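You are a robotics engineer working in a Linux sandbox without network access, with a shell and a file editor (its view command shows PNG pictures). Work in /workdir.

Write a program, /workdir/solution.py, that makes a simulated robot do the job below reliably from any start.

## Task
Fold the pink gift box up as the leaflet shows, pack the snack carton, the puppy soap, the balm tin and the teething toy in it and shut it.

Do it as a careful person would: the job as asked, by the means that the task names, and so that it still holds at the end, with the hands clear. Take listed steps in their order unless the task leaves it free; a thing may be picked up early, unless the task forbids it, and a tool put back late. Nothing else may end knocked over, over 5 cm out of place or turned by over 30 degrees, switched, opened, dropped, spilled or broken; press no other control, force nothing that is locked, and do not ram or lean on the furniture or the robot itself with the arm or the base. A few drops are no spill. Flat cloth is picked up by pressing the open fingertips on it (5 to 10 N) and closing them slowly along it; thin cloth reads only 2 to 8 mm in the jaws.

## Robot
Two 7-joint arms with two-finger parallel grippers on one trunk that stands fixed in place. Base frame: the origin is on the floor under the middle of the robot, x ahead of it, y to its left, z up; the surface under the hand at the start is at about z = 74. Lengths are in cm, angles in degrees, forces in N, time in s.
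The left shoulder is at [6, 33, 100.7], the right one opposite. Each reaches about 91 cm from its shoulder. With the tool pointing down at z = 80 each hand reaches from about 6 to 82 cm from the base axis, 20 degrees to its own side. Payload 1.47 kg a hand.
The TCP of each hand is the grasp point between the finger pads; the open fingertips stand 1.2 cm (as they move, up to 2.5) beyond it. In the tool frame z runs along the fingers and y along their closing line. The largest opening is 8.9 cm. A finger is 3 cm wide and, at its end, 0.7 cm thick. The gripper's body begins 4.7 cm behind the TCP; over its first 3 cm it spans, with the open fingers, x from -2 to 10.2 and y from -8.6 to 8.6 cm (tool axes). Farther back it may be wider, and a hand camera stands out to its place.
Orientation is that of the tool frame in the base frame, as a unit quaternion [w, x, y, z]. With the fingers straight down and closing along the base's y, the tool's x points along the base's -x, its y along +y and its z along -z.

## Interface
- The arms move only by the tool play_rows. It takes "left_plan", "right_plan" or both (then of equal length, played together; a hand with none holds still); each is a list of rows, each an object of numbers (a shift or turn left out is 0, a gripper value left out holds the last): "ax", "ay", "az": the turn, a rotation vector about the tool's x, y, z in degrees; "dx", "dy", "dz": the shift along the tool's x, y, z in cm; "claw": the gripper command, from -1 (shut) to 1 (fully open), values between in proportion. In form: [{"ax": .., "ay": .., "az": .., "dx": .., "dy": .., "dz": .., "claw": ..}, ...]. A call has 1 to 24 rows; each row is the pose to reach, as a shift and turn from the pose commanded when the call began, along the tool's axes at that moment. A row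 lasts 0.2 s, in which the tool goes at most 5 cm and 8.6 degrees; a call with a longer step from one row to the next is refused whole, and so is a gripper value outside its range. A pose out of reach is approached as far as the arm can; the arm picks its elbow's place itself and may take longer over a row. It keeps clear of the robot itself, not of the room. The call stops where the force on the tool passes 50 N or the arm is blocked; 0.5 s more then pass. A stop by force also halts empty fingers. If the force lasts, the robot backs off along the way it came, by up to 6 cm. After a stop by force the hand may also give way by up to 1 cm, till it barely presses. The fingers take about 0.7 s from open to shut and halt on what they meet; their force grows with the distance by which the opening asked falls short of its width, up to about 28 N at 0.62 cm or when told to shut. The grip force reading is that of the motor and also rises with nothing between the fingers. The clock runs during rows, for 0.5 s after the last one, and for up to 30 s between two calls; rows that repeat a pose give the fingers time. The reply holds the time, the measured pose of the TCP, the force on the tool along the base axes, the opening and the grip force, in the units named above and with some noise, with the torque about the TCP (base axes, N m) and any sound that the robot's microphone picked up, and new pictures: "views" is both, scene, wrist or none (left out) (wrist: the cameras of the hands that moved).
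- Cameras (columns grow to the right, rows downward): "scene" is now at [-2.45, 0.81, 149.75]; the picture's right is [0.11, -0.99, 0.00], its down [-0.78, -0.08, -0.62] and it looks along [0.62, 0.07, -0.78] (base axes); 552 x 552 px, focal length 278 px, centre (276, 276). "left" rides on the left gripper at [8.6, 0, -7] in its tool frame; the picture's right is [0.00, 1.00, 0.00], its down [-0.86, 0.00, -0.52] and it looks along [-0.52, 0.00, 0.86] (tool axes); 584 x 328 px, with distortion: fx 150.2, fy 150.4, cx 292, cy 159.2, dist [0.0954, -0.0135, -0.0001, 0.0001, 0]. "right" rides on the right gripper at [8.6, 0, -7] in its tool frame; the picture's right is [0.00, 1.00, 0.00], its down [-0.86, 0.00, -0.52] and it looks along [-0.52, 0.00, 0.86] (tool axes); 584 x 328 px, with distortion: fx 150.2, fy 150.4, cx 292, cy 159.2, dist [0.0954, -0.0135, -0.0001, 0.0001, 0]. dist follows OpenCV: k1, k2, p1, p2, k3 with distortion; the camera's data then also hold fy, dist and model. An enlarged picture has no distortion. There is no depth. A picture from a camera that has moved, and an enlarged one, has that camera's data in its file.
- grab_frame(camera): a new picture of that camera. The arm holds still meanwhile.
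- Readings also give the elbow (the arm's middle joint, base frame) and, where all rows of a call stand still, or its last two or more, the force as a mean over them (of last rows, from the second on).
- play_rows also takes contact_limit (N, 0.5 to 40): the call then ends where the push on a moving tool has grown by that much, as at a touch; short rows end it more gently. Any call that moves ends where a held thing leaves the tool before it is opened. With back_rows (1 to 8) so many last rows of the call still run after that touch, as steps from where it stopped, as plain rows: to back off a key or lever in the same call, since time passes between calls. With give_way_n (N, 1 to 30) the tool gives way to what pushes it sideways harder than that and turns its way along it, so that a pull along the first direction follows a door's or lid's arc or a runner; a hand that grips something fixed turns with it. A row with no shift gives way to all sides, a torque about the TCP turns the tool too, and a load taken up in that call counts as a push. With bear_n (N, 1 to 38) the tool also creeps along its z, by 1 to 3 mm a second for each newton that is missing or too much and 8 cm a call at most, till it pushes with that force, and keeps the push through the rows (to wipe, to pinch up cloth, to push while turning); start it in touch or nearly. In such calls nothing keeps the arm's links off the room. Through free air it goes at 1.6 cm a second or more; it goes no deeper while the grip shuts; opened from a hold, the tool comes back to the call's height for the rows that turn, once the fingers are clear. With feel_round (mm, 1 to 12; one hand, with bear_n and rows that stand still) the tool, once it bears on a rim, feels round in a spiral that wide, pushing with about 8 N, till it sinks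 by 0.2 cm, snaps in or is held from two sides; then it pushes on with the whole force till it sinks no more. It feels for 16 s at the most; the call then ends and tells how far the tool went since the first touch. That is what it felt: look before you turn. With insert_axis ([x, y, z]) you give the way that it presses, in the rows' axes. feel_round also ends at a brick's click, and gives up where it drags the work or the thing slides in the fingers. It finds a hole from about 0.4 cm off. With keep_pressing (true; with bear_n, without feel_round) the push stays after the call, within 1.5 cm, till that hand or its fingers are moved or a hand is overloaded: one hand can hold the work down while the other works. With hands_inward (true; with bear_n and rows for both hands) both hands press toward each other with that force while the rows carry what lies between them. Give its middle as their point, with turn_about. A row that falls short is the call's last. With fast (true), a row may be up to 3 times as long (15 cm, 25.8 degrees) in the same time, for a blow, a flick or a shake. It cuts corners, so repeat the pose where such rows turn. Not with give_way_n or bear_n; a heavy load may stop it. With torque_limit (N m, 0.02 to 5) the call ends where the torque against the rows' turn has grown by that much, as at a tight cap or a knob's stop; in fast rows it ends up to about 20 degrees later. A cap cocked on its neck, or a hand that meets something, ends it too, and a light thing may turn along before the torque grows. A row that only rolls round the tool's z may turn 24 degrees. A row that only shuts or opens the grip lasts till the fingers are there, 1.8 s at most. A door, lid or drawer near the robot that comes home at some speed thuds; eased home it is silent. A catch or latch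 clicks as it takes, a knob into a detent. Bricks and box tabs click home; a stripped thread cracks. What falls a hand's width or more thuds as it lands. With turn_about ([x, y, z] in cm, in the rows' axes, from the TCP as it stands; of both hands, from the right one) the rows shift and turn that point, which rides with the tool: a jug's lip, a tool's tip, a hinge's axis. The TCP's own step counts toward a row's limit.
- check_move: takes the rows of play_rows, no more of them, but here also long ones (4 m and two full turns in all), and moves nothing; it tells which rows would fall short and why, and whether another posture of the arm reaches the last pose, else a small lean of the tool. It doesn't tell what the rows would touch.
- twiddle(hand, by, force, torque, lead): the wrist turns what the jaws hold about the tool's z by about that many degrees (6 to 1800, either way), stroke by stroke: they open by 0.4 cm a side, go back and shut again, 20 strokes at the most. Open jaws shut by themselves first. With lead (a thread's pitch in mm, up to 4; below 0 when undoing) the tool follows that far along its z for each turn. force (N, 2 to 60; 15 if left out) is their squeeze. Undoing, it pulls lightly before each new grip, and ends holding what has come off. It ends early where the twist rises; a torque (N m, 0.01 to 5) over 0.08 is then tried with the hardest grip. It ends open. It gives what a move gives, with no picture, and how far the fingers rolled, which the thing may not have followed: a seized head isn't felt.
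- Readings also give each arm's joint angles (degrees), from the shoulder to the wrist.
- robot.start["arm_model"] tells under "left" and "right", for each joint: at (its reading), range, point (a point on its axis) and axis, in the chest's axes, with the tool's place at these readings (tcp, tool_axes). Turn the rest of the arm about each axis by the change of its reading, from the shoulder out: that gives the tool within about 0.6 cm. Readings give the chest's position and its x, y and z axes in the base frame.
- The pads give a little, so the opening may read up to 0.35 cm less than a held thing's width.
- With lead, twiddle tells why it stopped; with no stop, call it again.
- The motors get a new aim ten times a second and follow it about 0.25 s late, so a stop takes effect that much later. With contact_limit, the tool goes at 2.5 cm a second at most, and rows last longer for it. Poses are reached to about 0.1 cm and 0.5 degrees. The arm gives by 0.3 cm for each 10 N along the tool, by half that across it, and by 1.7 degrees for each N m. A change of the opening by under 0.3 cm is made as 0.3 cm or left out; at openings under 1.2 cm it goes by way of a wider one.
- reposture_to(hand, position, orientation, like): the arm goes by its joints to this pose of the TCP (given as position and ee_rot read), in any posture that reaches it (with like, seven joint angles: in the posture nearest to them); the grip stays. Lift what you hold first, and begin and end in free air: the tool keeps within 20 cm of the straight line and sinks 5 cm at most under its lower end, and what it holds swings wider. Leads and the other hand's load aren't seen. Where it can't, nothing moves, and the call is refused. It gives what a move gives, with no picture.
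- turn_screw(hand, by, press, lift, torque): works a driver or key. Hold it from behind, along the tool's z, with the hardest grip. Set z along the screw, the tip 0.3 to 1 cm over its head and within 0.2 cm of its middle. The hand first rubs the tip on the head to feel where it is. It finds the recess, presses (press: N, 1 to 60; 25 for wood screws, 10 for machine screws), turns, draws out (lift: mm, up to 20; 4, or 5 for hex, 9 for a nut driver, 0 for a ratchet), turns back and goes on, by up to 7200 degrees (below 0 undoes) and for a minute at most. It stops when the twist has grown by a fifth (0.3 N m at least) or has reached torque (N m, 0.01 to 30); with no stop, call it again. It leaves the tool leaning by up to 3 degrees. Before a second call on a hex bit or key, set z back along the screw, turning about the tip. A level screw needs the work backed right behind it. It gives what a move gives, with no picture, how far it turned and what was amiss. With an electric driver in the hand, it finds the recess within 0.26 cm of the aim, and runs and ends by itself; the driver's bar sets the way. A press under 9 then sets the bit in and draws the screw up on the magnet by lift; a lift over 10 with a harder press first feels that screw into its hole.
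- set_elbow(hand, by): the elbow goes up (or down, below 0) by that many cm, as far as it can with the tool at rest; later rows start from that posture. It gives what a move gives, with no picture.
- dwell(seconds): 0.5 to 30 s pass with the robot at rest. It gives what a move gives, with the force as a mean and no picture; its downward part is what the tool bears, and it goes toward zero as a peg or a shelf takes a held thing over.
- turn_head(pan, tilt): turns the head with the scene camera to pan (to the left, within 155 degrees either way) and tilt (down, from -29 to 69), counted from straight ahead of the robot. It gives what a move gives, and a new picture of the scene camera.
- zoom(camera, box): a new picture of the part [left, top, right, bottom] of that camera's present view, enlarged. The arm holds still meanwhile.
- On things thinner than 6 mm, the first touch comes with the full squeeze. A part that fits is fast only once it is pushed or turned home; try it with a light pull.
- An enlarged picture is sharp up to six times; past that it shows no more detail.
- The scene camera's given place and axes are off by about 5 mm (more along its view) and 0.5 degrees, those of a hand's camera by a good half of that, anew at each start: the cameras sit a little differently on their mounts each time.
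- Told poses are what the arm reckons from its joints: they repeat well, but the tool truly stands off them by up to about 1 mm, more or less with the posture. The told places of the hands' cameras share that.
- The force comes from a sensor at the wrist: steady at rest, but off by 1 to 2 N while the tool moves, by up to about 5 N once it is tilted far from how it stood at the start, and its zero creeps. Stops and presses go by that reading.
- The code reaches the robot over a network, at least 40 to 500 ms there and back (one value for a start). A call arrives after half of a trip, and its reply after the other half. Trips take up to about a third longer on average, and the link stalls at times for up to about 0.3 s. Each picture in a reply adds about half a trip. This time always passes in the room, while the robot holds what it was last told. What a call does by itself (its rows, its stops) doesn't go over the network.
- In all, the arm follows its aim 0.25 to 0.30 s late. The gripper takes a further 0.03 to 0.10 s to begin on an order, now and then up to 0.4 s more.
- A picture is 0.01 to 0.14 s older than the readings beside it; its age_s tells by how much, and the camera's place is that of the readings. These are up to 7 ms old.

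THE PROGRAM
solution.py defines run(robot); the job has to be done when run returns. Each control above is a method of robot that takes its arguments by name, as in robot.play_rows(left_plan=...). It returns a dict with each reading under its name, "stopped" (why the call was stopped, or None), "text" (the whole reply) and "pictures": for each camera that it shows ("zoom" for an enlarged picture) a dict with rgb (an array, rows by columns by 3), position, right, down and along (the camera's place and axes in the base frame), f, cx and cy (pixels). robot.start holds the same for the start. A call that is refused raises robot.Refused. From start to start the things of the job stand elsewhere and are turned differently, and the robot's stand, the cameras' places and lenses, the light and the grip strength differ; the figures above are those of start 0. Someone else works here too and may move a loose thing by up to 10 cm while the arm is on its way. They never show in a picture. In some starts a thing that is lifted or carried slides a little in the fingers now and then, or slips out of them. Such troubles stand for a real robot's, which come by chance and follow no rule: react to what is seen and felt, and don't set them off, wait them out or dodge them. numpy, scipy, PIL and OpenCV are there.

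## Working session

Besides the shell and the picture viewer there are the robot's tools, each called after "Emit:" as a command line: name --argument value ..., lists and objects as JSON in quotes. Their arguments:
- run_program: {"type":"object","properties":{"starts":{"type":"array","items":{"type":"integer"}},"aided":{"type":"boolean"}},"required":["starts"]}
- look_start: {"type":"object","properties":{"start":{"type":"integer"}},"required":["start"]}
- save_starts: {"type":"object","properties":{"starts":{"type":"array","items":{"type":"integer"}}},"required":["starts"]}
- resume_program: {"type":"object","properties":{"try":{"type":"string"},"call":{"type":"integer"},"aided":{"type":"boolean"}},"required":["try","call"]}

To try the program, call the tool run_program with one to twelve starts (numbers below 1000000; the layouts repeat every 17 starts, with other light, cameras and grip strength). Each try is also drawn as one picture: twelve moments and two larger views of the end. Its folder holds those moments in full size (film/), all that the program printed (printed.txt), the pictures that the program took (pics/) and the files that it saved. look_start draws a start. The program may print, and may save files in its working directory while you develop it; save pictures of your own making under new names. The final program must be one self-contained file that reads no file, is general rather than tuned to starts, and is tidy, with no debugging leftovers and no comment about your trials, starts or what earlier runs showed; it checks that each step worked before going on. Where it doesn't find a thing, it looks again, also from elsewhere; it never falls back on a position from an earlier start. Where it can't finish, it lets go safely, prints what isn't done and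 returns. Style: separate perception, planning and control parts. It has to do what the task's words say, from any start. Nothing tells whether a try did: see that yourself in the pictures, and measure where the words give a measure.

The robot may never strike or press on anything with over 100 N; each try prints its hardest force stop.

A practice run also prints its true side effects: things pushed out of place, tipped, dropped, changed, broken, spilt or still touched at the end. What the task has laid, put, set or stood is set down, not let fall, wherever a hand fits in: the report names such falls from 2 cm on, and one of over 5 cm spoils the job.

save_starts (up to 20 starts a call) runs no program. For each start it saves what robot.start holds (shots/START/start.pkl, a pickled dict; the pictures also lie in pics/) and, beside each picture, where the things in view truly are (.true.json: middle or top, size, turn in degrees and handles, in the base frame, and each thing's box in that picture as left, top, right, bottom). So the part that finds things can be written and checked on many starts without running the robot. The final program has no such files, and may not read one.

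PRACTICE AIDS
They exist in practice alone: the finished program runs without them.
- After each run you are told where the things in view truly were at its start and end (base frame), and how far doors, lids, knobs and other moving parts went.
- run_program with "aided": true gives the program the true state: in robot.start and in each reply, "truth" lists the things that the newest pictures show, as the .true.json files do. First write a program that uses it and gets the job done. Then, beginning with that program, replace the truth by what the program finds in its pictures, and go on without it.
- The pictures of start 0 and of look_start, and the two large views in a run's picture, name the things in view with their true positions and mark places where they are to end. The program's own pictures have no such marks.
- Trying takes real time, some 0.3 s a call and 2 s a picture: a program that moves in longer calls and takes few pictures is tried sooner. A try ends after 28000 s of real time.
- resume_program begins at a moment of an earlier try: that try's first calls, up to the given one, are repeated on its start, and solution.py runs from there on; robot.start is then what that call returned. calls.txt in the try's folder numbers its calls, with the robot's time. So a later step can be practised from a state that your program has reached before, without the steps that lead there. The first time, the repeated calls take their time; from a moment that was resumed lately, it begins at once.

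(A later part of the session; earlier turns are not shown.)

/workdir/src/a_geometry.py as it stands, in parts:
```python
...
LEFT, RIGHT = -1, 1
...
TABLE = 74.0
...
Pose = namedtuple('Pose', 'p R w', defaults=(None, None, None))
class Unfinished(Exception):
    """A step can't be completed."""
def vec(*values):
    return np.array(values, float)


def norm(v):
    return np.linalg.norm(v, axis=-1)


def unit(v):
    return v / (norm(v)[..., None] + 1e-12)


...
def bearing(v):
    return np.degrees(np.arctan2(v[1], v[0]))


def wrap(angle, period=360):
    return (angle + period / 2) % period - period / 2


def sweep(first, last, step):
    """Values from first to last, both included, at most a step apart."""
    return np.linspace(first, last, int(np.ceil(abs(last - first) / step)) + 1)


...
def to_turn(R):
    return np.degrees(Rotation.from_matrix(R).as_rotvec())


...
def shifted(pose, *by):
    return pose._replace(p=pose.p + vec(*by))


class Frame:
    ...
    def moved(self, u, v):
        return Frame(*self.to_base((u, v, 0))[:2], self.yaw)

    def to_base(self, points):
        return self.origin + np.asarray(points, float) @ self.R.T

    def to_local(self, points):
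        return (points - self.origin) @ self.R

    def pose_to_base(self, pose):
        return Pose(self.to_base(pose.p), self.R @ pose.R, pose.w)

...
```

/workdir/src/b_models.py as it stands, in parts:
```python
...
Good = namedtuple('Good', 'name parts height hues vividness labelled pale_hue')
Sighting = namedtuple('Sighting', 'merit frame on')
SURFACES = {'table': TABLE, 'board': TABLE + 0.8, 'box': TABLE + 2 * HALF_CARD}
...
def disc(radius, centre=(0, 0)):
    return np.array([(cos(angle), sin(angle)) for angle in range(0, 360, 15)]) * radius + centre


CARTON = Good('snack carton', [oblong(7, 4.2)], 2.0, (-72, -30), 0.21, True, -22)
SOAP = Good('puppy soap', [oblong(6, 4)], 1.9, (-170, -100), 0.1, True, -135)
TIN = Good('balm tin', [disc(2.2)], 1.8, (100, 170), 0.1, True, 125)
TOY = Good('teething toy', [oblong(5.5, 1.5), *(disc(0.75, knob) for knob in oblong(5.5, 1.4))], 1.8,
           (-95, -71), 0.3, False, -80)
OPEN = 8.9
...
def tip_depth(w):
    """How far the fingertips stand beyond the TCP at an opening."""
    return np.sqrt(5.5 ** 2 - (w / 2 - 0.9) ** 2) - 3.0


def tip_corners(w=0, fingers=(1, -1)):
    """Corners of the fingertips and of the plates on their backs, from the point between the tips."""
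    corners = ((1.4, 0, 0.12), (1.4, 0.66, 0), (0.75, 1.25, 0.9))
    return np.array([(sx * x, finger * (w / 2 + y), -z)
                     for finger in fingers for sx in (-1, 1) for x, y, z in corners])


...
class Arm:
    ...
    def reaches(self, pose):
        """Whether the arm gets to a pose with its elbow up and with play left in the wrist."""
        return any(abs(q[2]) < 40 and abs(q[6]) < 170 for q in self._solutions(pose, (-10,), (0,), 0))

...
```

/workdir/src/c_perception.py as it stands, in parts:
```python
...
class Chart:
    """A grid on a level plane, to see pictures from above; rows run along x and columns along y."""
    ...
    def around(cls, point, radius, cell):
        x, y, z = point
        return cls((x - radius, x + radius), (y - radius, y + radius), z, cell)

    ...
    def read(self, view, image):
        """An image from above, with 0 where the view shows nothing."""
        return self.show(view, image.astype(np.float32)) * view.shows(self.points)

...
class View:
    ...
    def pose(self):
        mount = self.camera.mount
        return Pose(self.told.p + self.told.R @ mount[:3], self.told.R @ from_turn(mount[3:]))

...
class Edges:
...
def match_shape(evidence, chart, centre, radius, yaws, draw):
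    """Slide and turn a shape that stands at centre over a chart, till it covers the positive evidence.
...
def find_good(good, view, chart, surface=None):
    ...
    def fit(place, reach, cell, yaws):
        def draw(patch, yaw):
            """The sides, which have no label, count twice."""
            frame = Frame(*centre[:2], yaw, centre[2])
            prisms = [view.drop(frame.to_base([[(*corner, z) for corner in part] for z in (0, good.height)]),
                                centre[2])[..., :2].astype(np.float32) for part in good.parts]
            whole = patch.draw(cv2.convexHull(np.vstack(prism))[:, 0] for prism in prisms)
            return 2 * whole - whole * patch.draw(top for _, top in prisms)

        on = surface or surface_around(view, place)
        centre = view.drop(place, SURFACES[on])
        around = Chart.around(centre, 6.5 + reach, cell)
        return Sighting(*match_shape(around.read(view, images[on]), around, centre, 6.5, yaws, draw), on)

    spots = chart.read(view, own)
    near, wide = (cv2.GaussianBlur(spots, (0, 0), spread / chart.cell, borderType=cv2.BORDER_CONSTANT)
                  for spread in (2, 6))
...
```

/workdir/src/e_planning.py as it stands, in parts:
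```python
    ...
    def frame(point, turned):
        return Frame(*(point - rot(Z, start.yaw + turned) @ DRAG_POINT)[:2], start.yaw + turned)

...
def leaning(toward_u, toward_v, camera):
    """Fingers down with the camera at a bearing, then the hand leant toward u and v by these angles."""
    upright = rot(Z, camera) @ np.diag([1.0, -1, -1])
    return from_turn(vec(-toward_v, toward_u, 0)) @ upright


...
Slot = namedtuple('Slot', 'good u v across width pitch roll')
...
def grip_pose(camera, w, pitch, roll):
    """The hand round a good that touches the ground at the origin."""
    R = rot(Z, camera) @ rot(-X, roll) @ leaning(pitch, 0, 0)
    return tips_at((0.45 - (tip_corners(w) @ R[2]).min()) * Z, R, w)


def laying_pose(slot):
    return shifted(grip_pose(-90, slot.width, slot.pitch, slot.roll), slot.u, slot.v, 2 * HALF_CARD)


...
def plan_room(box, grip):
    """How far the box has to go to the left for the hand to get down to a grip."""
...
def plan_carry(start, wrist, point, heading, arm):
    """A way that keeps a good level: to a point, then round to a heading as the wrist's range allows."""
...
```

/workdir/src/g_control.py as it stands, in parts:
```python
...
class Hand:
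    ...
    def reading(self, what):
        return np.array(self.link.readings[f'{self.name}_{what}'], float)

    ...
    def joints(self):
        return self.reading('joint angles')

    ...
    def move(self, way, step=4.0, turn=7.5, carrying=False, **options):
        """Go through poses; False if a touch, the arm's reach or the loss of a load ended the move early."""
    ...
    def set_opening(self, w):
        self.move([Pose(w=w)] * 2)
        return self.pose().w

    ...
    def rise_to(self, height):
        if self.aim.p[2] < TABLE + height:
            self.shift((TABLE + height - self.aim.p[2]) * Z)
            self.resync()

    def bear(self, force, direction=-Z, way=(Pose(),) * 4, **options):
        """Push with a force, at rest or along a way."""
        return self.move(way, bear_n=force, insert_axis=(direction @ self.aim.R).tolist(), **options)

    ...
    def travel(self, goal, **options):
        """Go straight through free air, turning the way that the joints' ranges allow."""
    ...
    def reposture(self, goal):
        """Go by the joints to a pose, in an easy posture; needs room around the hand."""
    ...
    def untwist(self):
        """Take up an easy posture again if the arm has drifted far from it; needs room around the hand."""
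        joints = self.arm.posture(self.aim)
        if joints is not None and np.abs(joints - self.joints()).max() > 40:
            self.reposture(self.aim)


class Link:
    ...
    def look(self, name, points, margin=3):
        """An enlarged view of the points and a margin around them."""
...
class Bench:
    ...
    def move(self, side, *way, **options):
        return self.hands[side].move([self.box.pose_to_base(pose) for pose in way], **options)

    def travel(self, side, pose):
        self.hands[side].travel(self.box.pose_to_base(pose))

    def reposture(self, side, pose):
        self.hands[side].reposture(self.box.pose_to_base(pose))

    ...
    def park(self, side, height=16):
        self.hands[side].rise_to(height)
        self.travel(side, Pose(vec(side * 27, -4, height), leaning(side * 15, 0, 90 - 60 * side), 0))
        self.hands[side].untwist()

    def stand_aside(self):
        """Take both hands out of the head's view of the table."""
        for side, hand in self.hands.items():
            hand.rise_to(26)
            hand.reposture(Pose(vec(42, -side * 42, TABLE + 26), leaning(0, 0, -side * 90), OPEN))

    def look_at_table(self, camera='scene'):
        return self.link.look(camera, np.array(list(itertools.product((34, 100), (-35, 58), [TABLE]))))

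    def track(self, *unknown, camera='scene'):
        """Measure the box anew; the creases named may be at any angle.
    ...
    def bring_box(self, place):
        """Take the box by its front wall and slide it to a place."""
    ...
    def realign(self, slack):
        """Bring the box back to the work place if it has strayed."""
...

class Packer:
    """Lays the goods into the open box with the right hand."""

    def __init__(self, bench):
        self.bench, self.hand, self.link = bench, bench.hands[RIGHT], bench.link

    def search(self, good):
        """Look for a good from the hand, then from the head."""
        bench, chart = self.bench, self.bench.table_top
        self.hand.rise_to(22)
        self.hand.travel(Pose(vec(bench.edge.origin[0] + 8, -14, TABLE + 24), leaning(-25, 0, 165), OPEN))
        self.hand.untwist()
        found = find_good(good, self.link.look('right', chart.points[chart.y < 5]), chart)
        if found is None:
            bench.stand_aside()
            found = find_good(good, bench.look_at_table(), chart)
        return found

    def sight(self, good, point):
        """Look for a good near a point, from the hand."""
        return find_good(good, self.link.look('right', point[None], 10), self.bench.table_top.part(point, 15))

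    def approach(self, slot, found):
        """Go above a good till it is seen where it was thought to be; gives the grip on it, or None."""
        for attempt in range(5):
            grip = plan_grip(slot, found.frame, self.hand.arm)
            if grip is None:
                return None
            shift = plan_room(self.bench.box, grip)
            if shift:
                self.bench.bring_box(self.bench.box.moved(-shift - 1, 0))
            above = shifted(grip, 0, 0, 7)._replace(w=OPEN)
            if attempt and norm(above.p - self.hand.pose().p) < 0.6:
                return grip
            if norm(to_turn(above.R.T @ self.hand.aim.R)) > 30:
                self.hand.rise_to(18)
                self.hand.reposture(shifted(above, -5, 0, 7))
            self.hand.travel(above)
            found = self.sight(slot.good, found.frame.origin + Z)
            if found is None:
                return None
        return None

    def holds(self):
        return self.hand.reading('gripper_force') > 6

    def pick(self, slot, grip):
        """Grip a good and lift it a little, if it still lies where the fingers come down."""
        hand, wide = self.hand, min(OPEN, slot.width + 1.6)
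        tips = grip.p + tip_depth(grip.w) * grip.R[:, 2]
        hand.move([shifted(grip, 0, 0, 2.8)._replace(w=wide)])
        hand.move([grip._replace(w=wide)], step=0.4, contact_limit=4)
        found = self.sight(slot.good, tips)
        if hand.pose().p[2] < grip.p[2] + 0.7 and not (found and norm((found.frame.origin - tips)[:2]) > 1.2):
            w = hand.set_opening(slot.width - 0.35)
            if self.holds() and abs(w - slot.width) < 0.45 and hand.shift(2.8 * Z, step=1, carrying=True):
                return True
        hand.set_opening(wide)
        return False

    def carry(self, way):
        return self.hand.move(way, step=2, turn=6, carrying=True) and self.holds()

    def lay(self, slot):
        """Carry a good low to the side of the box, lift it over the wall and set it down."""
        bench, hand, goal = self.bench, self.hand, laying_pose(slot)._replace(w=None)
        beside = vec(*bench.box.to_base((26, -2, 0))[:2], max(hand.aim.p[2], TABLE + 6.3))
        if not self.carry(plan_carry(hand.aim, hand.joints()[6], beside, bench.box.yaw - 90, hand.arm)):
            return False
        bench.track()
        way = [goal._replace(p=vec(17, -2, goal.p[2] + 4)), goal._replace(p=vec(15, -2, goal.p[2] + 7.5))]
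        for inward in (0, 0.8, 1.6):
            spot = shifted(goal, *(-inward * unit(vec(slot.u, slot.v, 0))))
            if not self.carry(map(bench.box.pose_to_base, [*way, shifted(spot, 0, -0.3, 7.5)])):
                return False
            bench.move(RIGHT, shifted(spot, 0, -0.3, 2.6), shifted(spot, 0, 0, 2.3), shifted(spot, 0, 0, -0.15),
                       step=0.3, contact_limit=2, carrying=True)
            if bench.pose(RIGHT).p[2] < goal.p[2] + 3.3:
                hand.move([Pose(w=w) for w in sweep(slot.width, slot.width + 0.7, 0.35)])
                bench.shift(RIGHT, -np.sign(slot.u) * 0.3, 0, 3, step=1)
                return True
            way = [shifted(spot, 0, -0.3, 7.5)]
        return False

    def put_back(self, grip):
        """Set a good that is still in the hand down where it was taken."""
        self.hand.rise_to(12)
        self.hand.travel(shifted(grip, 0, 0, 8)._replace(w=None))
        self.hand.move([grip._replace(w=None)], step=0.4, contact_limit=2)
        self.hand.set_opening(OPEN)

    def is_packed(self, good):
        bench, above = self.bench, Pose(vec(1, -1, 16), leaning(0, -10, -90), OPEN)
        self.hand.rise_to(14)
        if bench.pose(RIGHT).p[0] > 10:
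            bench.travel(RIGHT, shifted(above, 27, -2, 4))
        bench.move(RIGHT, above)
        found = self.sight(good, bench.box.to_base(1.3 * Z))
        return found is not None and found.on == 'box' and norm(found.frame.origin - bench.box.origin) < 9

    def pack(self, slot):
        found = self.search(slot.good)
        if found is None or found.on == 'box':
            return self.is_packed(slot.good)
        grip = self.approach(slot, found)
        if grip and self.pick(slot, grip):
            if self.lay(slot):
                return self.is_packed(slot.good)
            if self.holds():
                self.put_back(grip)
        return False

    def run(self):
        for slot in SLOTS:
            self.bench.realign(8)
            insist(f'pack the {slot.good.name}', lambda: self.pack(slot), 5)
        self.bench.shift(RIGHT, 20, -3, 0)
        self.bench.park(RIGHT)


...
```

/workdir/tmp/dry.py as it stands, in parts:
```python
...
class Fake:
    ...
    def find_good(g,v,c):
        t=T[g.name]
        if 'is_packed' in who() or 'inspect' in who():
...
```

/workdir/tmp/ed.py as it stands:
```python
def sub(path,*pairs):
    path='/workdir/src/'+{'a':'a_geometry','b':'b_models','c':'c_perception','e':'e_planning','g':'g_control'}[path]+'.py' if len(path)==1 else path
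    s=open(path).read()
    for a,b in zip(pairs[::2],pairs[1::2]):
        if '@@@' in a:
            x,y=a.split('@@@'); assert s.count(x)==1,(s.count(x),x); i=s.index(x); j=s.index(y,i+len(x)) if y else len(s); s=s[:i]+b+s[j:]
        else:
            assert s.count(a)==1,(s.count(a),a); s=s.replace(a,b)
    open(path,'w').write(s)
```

```bash
cd /workdir && python3 - <<'E'
exec(open('/workdir/tmp/ed.py').read())
sub('c','    # A white label stands@@@    def fit(place','\n',
'''        around = Chart.around(centre, 6.5 + reach, cell)
        return Sighting(*match_shape(around.read(view, images[on]), around, centre, 6.5, yaws, draw), on)
''','''        around = Chart.around(centre, 6.5 + reach, cell)
        # A white label stands out from the board and from the box, but not from the table.
        evidence = around.read(view, np.select([own, label], [2.5, -0.3] if on == 'table' else [1, 0.5], -1))
        return Sighting(good, *match_shape(evidence, around, centre, 6.5, yaws, draw), on)
''','''    refined = [fit(@@@def find_table_edge''','''    candidates.sort(key=lambda found: -found.merit)
    refined = [fit(found.frame.origin, 1, 0.07, found.frame.yaw + np.arange(-10.5, 11, 1.5))
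               for found in candidates[:2]]
    best = max(refined, key=lambda found: found.merit, default=None)
    return best if best and best.merit > 0.25 else None


''')
sub('b',"'merit frame on'","'good merit frame on'")
sub('e','''Slot = namedtuple(@@@def grip_pose''','''Slot = namedtuple('Slot', 'u v across width pitch roll')
SLOTS = {CARTON.name: Slot(3.3, 1.9, 90, 4.2, 22, -7), SOAP.name: Slot(-3.2, 3.4, 0, 6, 25, 10),
         TIN.name: Slot(-3.9, -1.2, None, 4.4, 14, 12), TOY.name: Slot(2.7, -3.65, 0, 7, 5, -9)}
BESIDE_BOX, LAYING_WRIST, JAW_PLAY = vec(26, -2, 0), -130, 1.6


''','def plan_grip(@@@def plan_room','''def fingers_clear(grip, neighbours):
    """Whether the opened fingers get down beside the neighbouring goods."""
    w = min(OPEN, grip.w + JAW_PLAY)
    corners = grip.p + (tip_corners(w) + tip_depth(w) * Z) @ grip.R.T
    return all(cv2.pointPolygonTest(part.astype(np.float32), corner[:2], True) < -0.3
               for other in neighbours for part in other.good.parts for corner in other.frame.to_local(corners))


def plan_grip(slot, place, neighbours, arm):
    """The most regular free grip on a good that the arm reaches, also from above; None if there is none."""
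    reach = bearing(place.origin - arm.points[0]) - place.yaw
    cameras = reach + np.arange(80, 231, 30) if slot.across is None else [slot.across + 90, slot.across - 90]

    def oddness(choice):
        camera, twist, pitch, roll = choice
        wrist = np.interp(wrap(camera + twist - reach), [-180, -140, 100, 130, 155, 180], [14, 5, 3, 0, 0, 14])
        return abs(twist) + 0.5 * abs(pitch) + 1.5 * abs(roll) + wrist

    choices = itertools.product(cameras, (0, -8, 8), (0, -10, 10, 20, 28), (0, -7, 7, -14, 14))
    for camera, twist, pitch, roll in sorted(choices, key=oddness):
        grip = place.pose_to_base(grip_pose(camera + twist, slot.width, slot.pitch + pitch, roll))
        if fingers_clear(grip, neighbours) and arm.reaches(shifted(grip, 0, 0, 7)) and arm.reaches(grip):
            return grip
    return None


def plan_pull(point, neighbours, box):
    """A short pull that takes a good away from its neighbours, and toward the side of the box."""
    def room(pull):
        nearest = min((norm(point + pull - other.frame.origin) for other in neighbours), default=0)
        return min(nearest, 11) - 0.2 * norm(point + pull - box.to_base(BESIDE_BOX + 5 * Y))

    return max((vec(*step, 0) for step in disc(3.5)), key=room)


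''')
sub('g','class Packer:@@@class Closer:','''class Packer:
    """Lays the goods into the open box with the right hand."""

    def __init__(self, bench):
        self.bench, self.hand, self.link = bench, bench.hands[RIGHT], bench.link
        self.waiting = {good.name: good for good in (CARTON, SOAP, TIN, TOY)}
        self.attempts = dict.fromkeys(self.waiting, 0)

    def search(self):
        """Look for the waiting goods from the hand, then from the head."""
        bench, chart = self.bench, self.bench.table_top

        def find_all(view):
            return list(filter(None, (find_good(good, view, chart) for good in self.waiting.values())))

        self.hand.rise_to(22)
        self.hand.travel(Pose(vec(bench.edge.origin[0] + 8, -14, TABLE + 24), leaning(-25, 0, 165), OPEN))
        self.hand.untwist()
        seen = find_all(self.link.look('right', chart.points[chart.y < 5]))
        if not seen:
            bench.stand_aside()
            seen = find_all(bench.look_at_table())
        return seen

    def sight(self, good, point, surface=None):
        """Look for a good near a point, from the hand."""
        view = self.link.look('right', point[None], 10)
        return find_good(good, view, self.bench.table_top.part(point, 15), surface)

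    def approach(self, slot, found, neighbours):
        """Go above a good till it is seen where it was thought to be; gives that sighting and the grip."""
        for attempt in range(5):
            grip = found and plan_grip(slot, found.frame, neighbours, self.hand.arm)
            if not grip:
                break
            shift = plan_room(self.bench.box, grip)
            if shift:
                self.bench.bring_box(self.bench.box.moved(-shift - 1, 0))
            above = shifted(grip, 0, 0, 7)._replace(w=OPEN)
            if attempt and norm(above.p - self.hand.pose().p) < 0.6:
                return found, grip
            if norm(to_turn(above.R.T @ self.hand.aim.R)) > 30:
                self.hand.rise_to(18)
                self.hand.reposture(shifted(above, -5, 0, 7))
            self.hand.travel(above)
            found = self.sight(found.good, found.frame.origin + Z)
        return found, None

    def pull_clear(self, slot, found, neighbours):
        """Drag a good that can't be gripped a little way, under the shut fingertips."""
        hand = self.hand
        found, touch = self.approach(slot._replace(across=None, width=0, pitch=10), found, [])
        if touch:
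            hand.set_opening(0)
            hand.move([touch], step=0.4, contact_limit=2)
            pull = plan_pull(found.frame.origin, neighbours, self.bench.box)
            hand.bear(5, way=[Pose(), Pose(), shifted(hand.aim, *pull)], step=0.4)

    def holds(self):
        return self.hand.reading('gripper_force') > 2.5

    def pick(self, found, grip):
        """Grip a good and lift it a little, if it still lies where the fingers come down."""
        hand, wide, place = self.hand, min(OPEN, grip.w + JAW_PLAY), found.frame.origin
        hand.move([shifted(grip, 0, 0, 4)._replace(w=wide)])
        hand.move([grip._replace(w=wide)], step=0.4, contact_limit=4)
        found = self.sight(found.good, place + Z, found.on)
        if hand.pose().p[2] < grip.p[2] + 0.7 and not (found and norm(found.frame.origin - place) > 1.5):
            w = hand.set_opening(grip.w - 0.35)
            if self.holds() and abs(w - grip.w) < 0.45:
                return True
        hand.set_opening(wide)
        return False

    def carry(self, way):
        return self.hand.move(way, step=2, turn=6, carrying=True) and self.holds()

    def lay(self, slot):
        """Carry a good low to the side of the box, lift it over the wall and set it down."""
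        bench, hand, goal = self.bench, self.hand, laying_pose(slot)._replace(w=None)
        if not hand.shift(2.8 * Z, step=1, carrying=True):
            return False
        beside = bench.box.to_base(BESIDE_BOX + max(hand.aim.p[2] - TABLE, 6.3) * Z)
        if not self.carry(plan_carry(hand.aim, hand.joints()[6], beside, bench.box.yaw - 90, hand.arm)):
            return False
        bench.track()
        way = [goal._replace(p=vec(17, -2, goal.p[2] + 4)), goal._replace(p=vec(15, -2, goal.p[2] + 7.5))]
        for inward in (0, 0.8, 1.6):
            spot = shifted(goal, *(-inward * unit(vec(slot.u, slot.v, 0))))
            if not self.carry(map(bench.box.pose_to_base, [*way, shifted(spot, 0, -0.3, 7.5)])):
                return False
            descent = shifted(spot, 0, -0.3, 2.6), shifted(spot, 0, 0, 2.3), shifted(spot, 0, 0, -0.15)
            bench.move(RIGHT, *descent, step=0.3, contact_limit=2, carrying=True)
            if bench.pose(RIGHT).p[2] < goal.p[2] + 3.3:
                hand.move([Pose(w=w) for w in sweep(slot.width, slot.width + 0.7, 0.35)])
                bench.shift(RIGHT, -np.sign(slot.u) * 0.3, 0, 3, step=1)
                return True
            way = [shifted(spot, 0, -0.3, 7.5)]
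        return False

    def put_aside(self):
        """Set a good that is still in the hand down beside the box."""
        hand, height = self.hand, self.hand.aim.p[2] - TABLE
        hand.move([Pose(self.bench.box.to_base(BESIDE_BOX + height * Z))], step=2)
        hand.shift((2 - height) * Z, step=0.4, contact_limit=2)
        hand.set_opening(OPEN)

    def is_packed(self, good):
        bench, above = self.bench, Pose(vec(1, -1, 16), leaning(0, -10, -90), OPEN)
        self.hand.rise_to(14)
        if bench.pose(RIGHT).p[0] > 10:
            bench.travel(RIGHT, shifted(above, 27, -2, 4))
        bench.move(RIGHT, above)
        found = self.sight(good, bench.box.to_base(1.3 * Z))
        return found is not None and found.on == 'box' and norm(found.frame.origin - bench.box.origin) < 9

    def pack_next(self):
        """Try the nearest good that lies free, so that none is carried over another."""
        def neighbours(found):
            return [other for other in seen if other.good is not found.good]

        def hardship(found):
            blocked = not plan_grip(SLOTS[found.good.name], found.frame, neighbours(found), self.hand.arm)
            distance = norm(found.frame.origin - self.bench.box.to_base(BESIDE_BOX))
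            return blocked, self.attempts[found.good.name] // 2, distance

        seen = self.search()
        found = min(seen, key=hardship, default=None)
        name = found.good.name if found else min(self.waiting, key=self.attempts.get)
        self.attempts[name] += 1
        if self.attempts[name] > 8:
            raise Unfinished(f'could not pack the {name}')
        if found and found.on != 'box':
            if hardship(found)[0] or self.attempts[name] % 3 == 0:
                return self.pull_clear(SLOTS[name], found, neighbours(found))
            found, grip = self.approach(SLOTS[name], found, neighbours(found))
            if not (grip and self.pick(found, grip) and self.lay(SLOTS[name])):
                return self.put_aside() if self.holds() else None
        if self.is_packed(self.waiting[name]):
            del self.waiting[name]

    def run(self):
        while self.waiting:
            self.bench.realign(10)
            self.pack_next()
        self.bench.shift(RIGHT, 20, -3, 0)
        self.bench.park(RIGHT)


''')
E
sed -n 55,64p tmp/dry.py; G=CARTON python3 tmp/reg.py 048 052 053 s | tail -10
```

```text
    T={t['name']:t for t in (lambda j:j if isinstance(j,list) else j['things'])(json.load(open(glob.glob('/workdir/shots/%d/pics/*scene.true.json'%n)[0])))}
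    def search_box(b,v): t=T['pink gift box']; return b.changed(dict(x=t['centre'][0],y=t['centre'][1],yaw=t['yaw']))
    def find_good(g,v,c):
        t=T[g.name]
        if 'is_packed' in who() or 'inspect' in who():
            s=[s for s in SLOTS if s.good is g][0]; m=c.points.mean(axis=(0,1)); return Sighting(1,Frame(m[0]+s.v,m[1]-s.u,-90+(s.across or 0),74.26),'box')
        return Sighting(1,Frame(*t['centre'][:2],t['yaw'],74.8),'board')
    EDGE={0:45.5,1:50.4}.get(n,39.6); r=Fake(n); print('start',n); run(r); print('  calls',r.n,'t %.0f'%r.r['t'])
BAD 048_start26 233 approach carton None
BAD 048_start26 243 approach carton None
BAD 048_start26 255 approach carton None
BAD 048_start29 262 approach carton 6.2 75 table 0.80
BAD 053_start28 234 search carton None
approach carton 40 [ 0.13  0.5  -0.68] [ 0.28  1.5  -0.54]
pick carton 9 [ 0.2   0.5  -0.72] [ 0.77  4.5  -0.66]
right carton 39 [ 0.32  1.5  -0.39] [ 0.92  5.5  -0.33]
scene carton 38 [ 0.93  1.5  -0.41] [ 2.48 14.   -0.29]
search carton 26 [ 0.11  0.75 -0.55] [ 0.24  3.   -0.26]
```

```bash
cd /workdir; ls; wc -l src/*.py; cat mk; sed -n 1,120p tmp/dry.py
```

```text
__pycache__
dev
m
mk
pics
runs
shots
solution.py
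src
start0
tmp
  111 src/a_geometry.py
  242 src/b_models.py
  370 src/c_perception.py
  298 src/e_planning.py
  813 src/g_control.py
   12 src/h_run.py
 1846 total
#!/bin/bash
# mk            -> clean final solution;  mk x1 [x2..] -> with dev add-on and dev/x1.py
cd /workdir; cat src/*.py > solution.py
if [ -n "$1" ]; then cat dev/addon.py >> solution.py; for f in "$@"; do cat dev/$f.py >> solution.py; done; fi
python3 -m py_compile solution.py && wc -l solution.py
# kinematic dry run with stubbed perception: python3 tmp/dry.py 1 5 ...
exec(open('/workdir/tmp/off.py').read())
import inspect
def who():
    f=inspect.currentframe(); o=[]
    while f:
        if type(f.f_locals.get('self')).__name__ in('Bench','Folder','Packer','Closer') and f.f_code.co_name not in('move','shift','run','<lambda>'): o.append(f.f_code.co_name)
        f=f.f_back
    return '.'.join(o[::-1])
class Fake:
    class Refused(Exception): pass
    def __init__(s,n):
        s.start=pickle.load(open('/workdir/shots/%d/start.pkl'%n,'rb')); s.r={k:v for k,v in s.start.items() if k!='pictures'}; s.r['t']=0; s.n=0; s.seen=set()
        s.arm={h:Arm(sd,s.start['arm_model'][h],vec(*s.start['chest position'])) for sd,h in HAND.items()}
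    def set(s,h,q,w=None):
        P=s.arm[h].forward(q)[0]; s.r[h+'_joint angles']=q; s.r[h+'_position']=P.p; s.r[h+'_ee_rot']=np.roll(Rotation.from_matrix(P.R).as_quat(),1); s.r[h+'_gripper_force']=10
        if w is not None: s.r[h+'_width']=w
    def note(s,*a):
        if (who(),a[:2]) not in s.seen: s.seen.add((who(),a[:2])); print('  ',s.n,who(),*a)
    def play_rows(s,left_plan=None,right_plan=None,**k):
        h='left' if left_plan else 'right'; rows=left_plan or right_plan; q=np.array(s.r[h+'_joint angles']); A=s.arm[h]; P=A.forward(q)[0]; s.n+=1
        lp,lR=np.zeros(3),np.eye(3); text=''; stop=None; assert len(rows)<=24
        json.dumps([rows,k])
        for i,r in enumerate(rows):
            d=vec(r['dx'],r['dy'],r['dz']); R=from_turn(vec(r['ax'],r['ay'],r['az']))
            if norm(d-lp)>5 or norm(to_turn(lR.T@R))>8.6: raise Exception('step')
            lp,lR=d,R; G=Pose(P.p+P.R@d,P.R@R); q2=A.solve(G,q,0); w=(r['claw']+1)/2*OPEN
            if q2 is None: text='out of reach'; s.note(h,'unreachable',G.p,q.round())
            else: q=q2
            if abs(q[6])>165 or abs(q[0])>160: s.note(h,'near limit',q.round())
            low=(G.p+(tip_corners(w)+tip_depth(w)*Z)@G.R.T)[:,2].min()
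            if low<TABLE-.05 and G.p[0]>EDGE-1.5: s.note(h,'below table',G.p)
            W=who()
            if w<.1 and ('lock_side' in W or 'pinch_side' in W): w=.95
            if w<.1 and ('pinch_front' in W or 'fold_flap' in W): w=.27
            if w<.1 and 'fold_wing' in W: w=.71
            if 'pick' in W or 'lay' in W: w+=.3*any(abs(w+.35-x.width)<.02 for x in SLOTS)
            s.set(h,q,w); s.r['t']+=.2
            if k.get('contact_limit')==1.5 and i==12: stop='touch'; text='stopped in row 13'; break
        s.r['t']+=.9
        return {**s.r,'text':text+' click','stopped':stop}
    def reposture_to(s,hand,like,**k): s.swing(hand,np.array(like)); s.set(hand,np.array(like)); s.n+=1; s.r['t']+=4; return {**s.r,'text':'','stopped':None}
    def swing(s,h,q1):
        q0=np.array(s.r[h+'_joint angles']); P=np.array([s.arm[h].forward(q0+(q1-q0)*t)[0].p for t in np.linspace(0,1,11)]); dev=norm(P-np.linspace(P[0],P[-1],11)).max(); sink=min(P[0,2],P[-1,2])-P[:,2].min()
        if (dev>9 or sink>1.5) and 'survey' not in who(): s.note(h,'swing %.0f sink %.1f'%(dev,sink),q0.round(),q1.round())
    def dwell(s,seconds): s.r['t']+=seconds; s.n+=1; return {**s.r,'text':'','stopped':None}
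    def zoom(s,camera,box): s.n+=1; return {'pictures':{'zoom':s.start['pictures']['scene']},'text':''}
def measure_box(b,v,u): return b.changed({n:max(b[n],30) for n in u if n=='back'})
def agreement(b,v): return 1
def looks_shut(b,v): return True
Clutter.distance=lambda s,p: np.full(p.shape[:-1],9.)
def find_table_edge(v): return Frame(EDGE,20,-90)
def fit_box(b,*a,**k): return b
for n in map(int,sys.argv[1:]):
    T={t['name']:t for t in (lambda j:j if isinstance(j,list) else j['things'])(json.load(open(glob.glob('/workdir/shots/%d/pics/*scene.true.json'%n)[0])))}
    def search_box(b,v): t=T['pink gift box']; return b.changed(dict(x=t['centre'][0],y=t['centre'][1],yaw=t['yaw']))
    def find_good(g,v,c):
        t=T[g.name]
        if 'is_packed' in who() or 'inspect' in who():
            s=[s for s in SLOTS if s.good is g][0]; m=c.points.mean(axis=(0,1)); return Sighting(1,Frame(m[0]+s.v,m[1]-s.u,-90+(s.across or 0),74.26),'box')
        return Sighting(1,Frame(*t['centre'][:2],t['yaw'],74.8),'board')
    EDGE={0:45.5,1:50.4}.get(n,39.6); r=Fake(n); print('start',n); run(r); print('  calls',r.n,'t %.0f'%r.r['t'])
```

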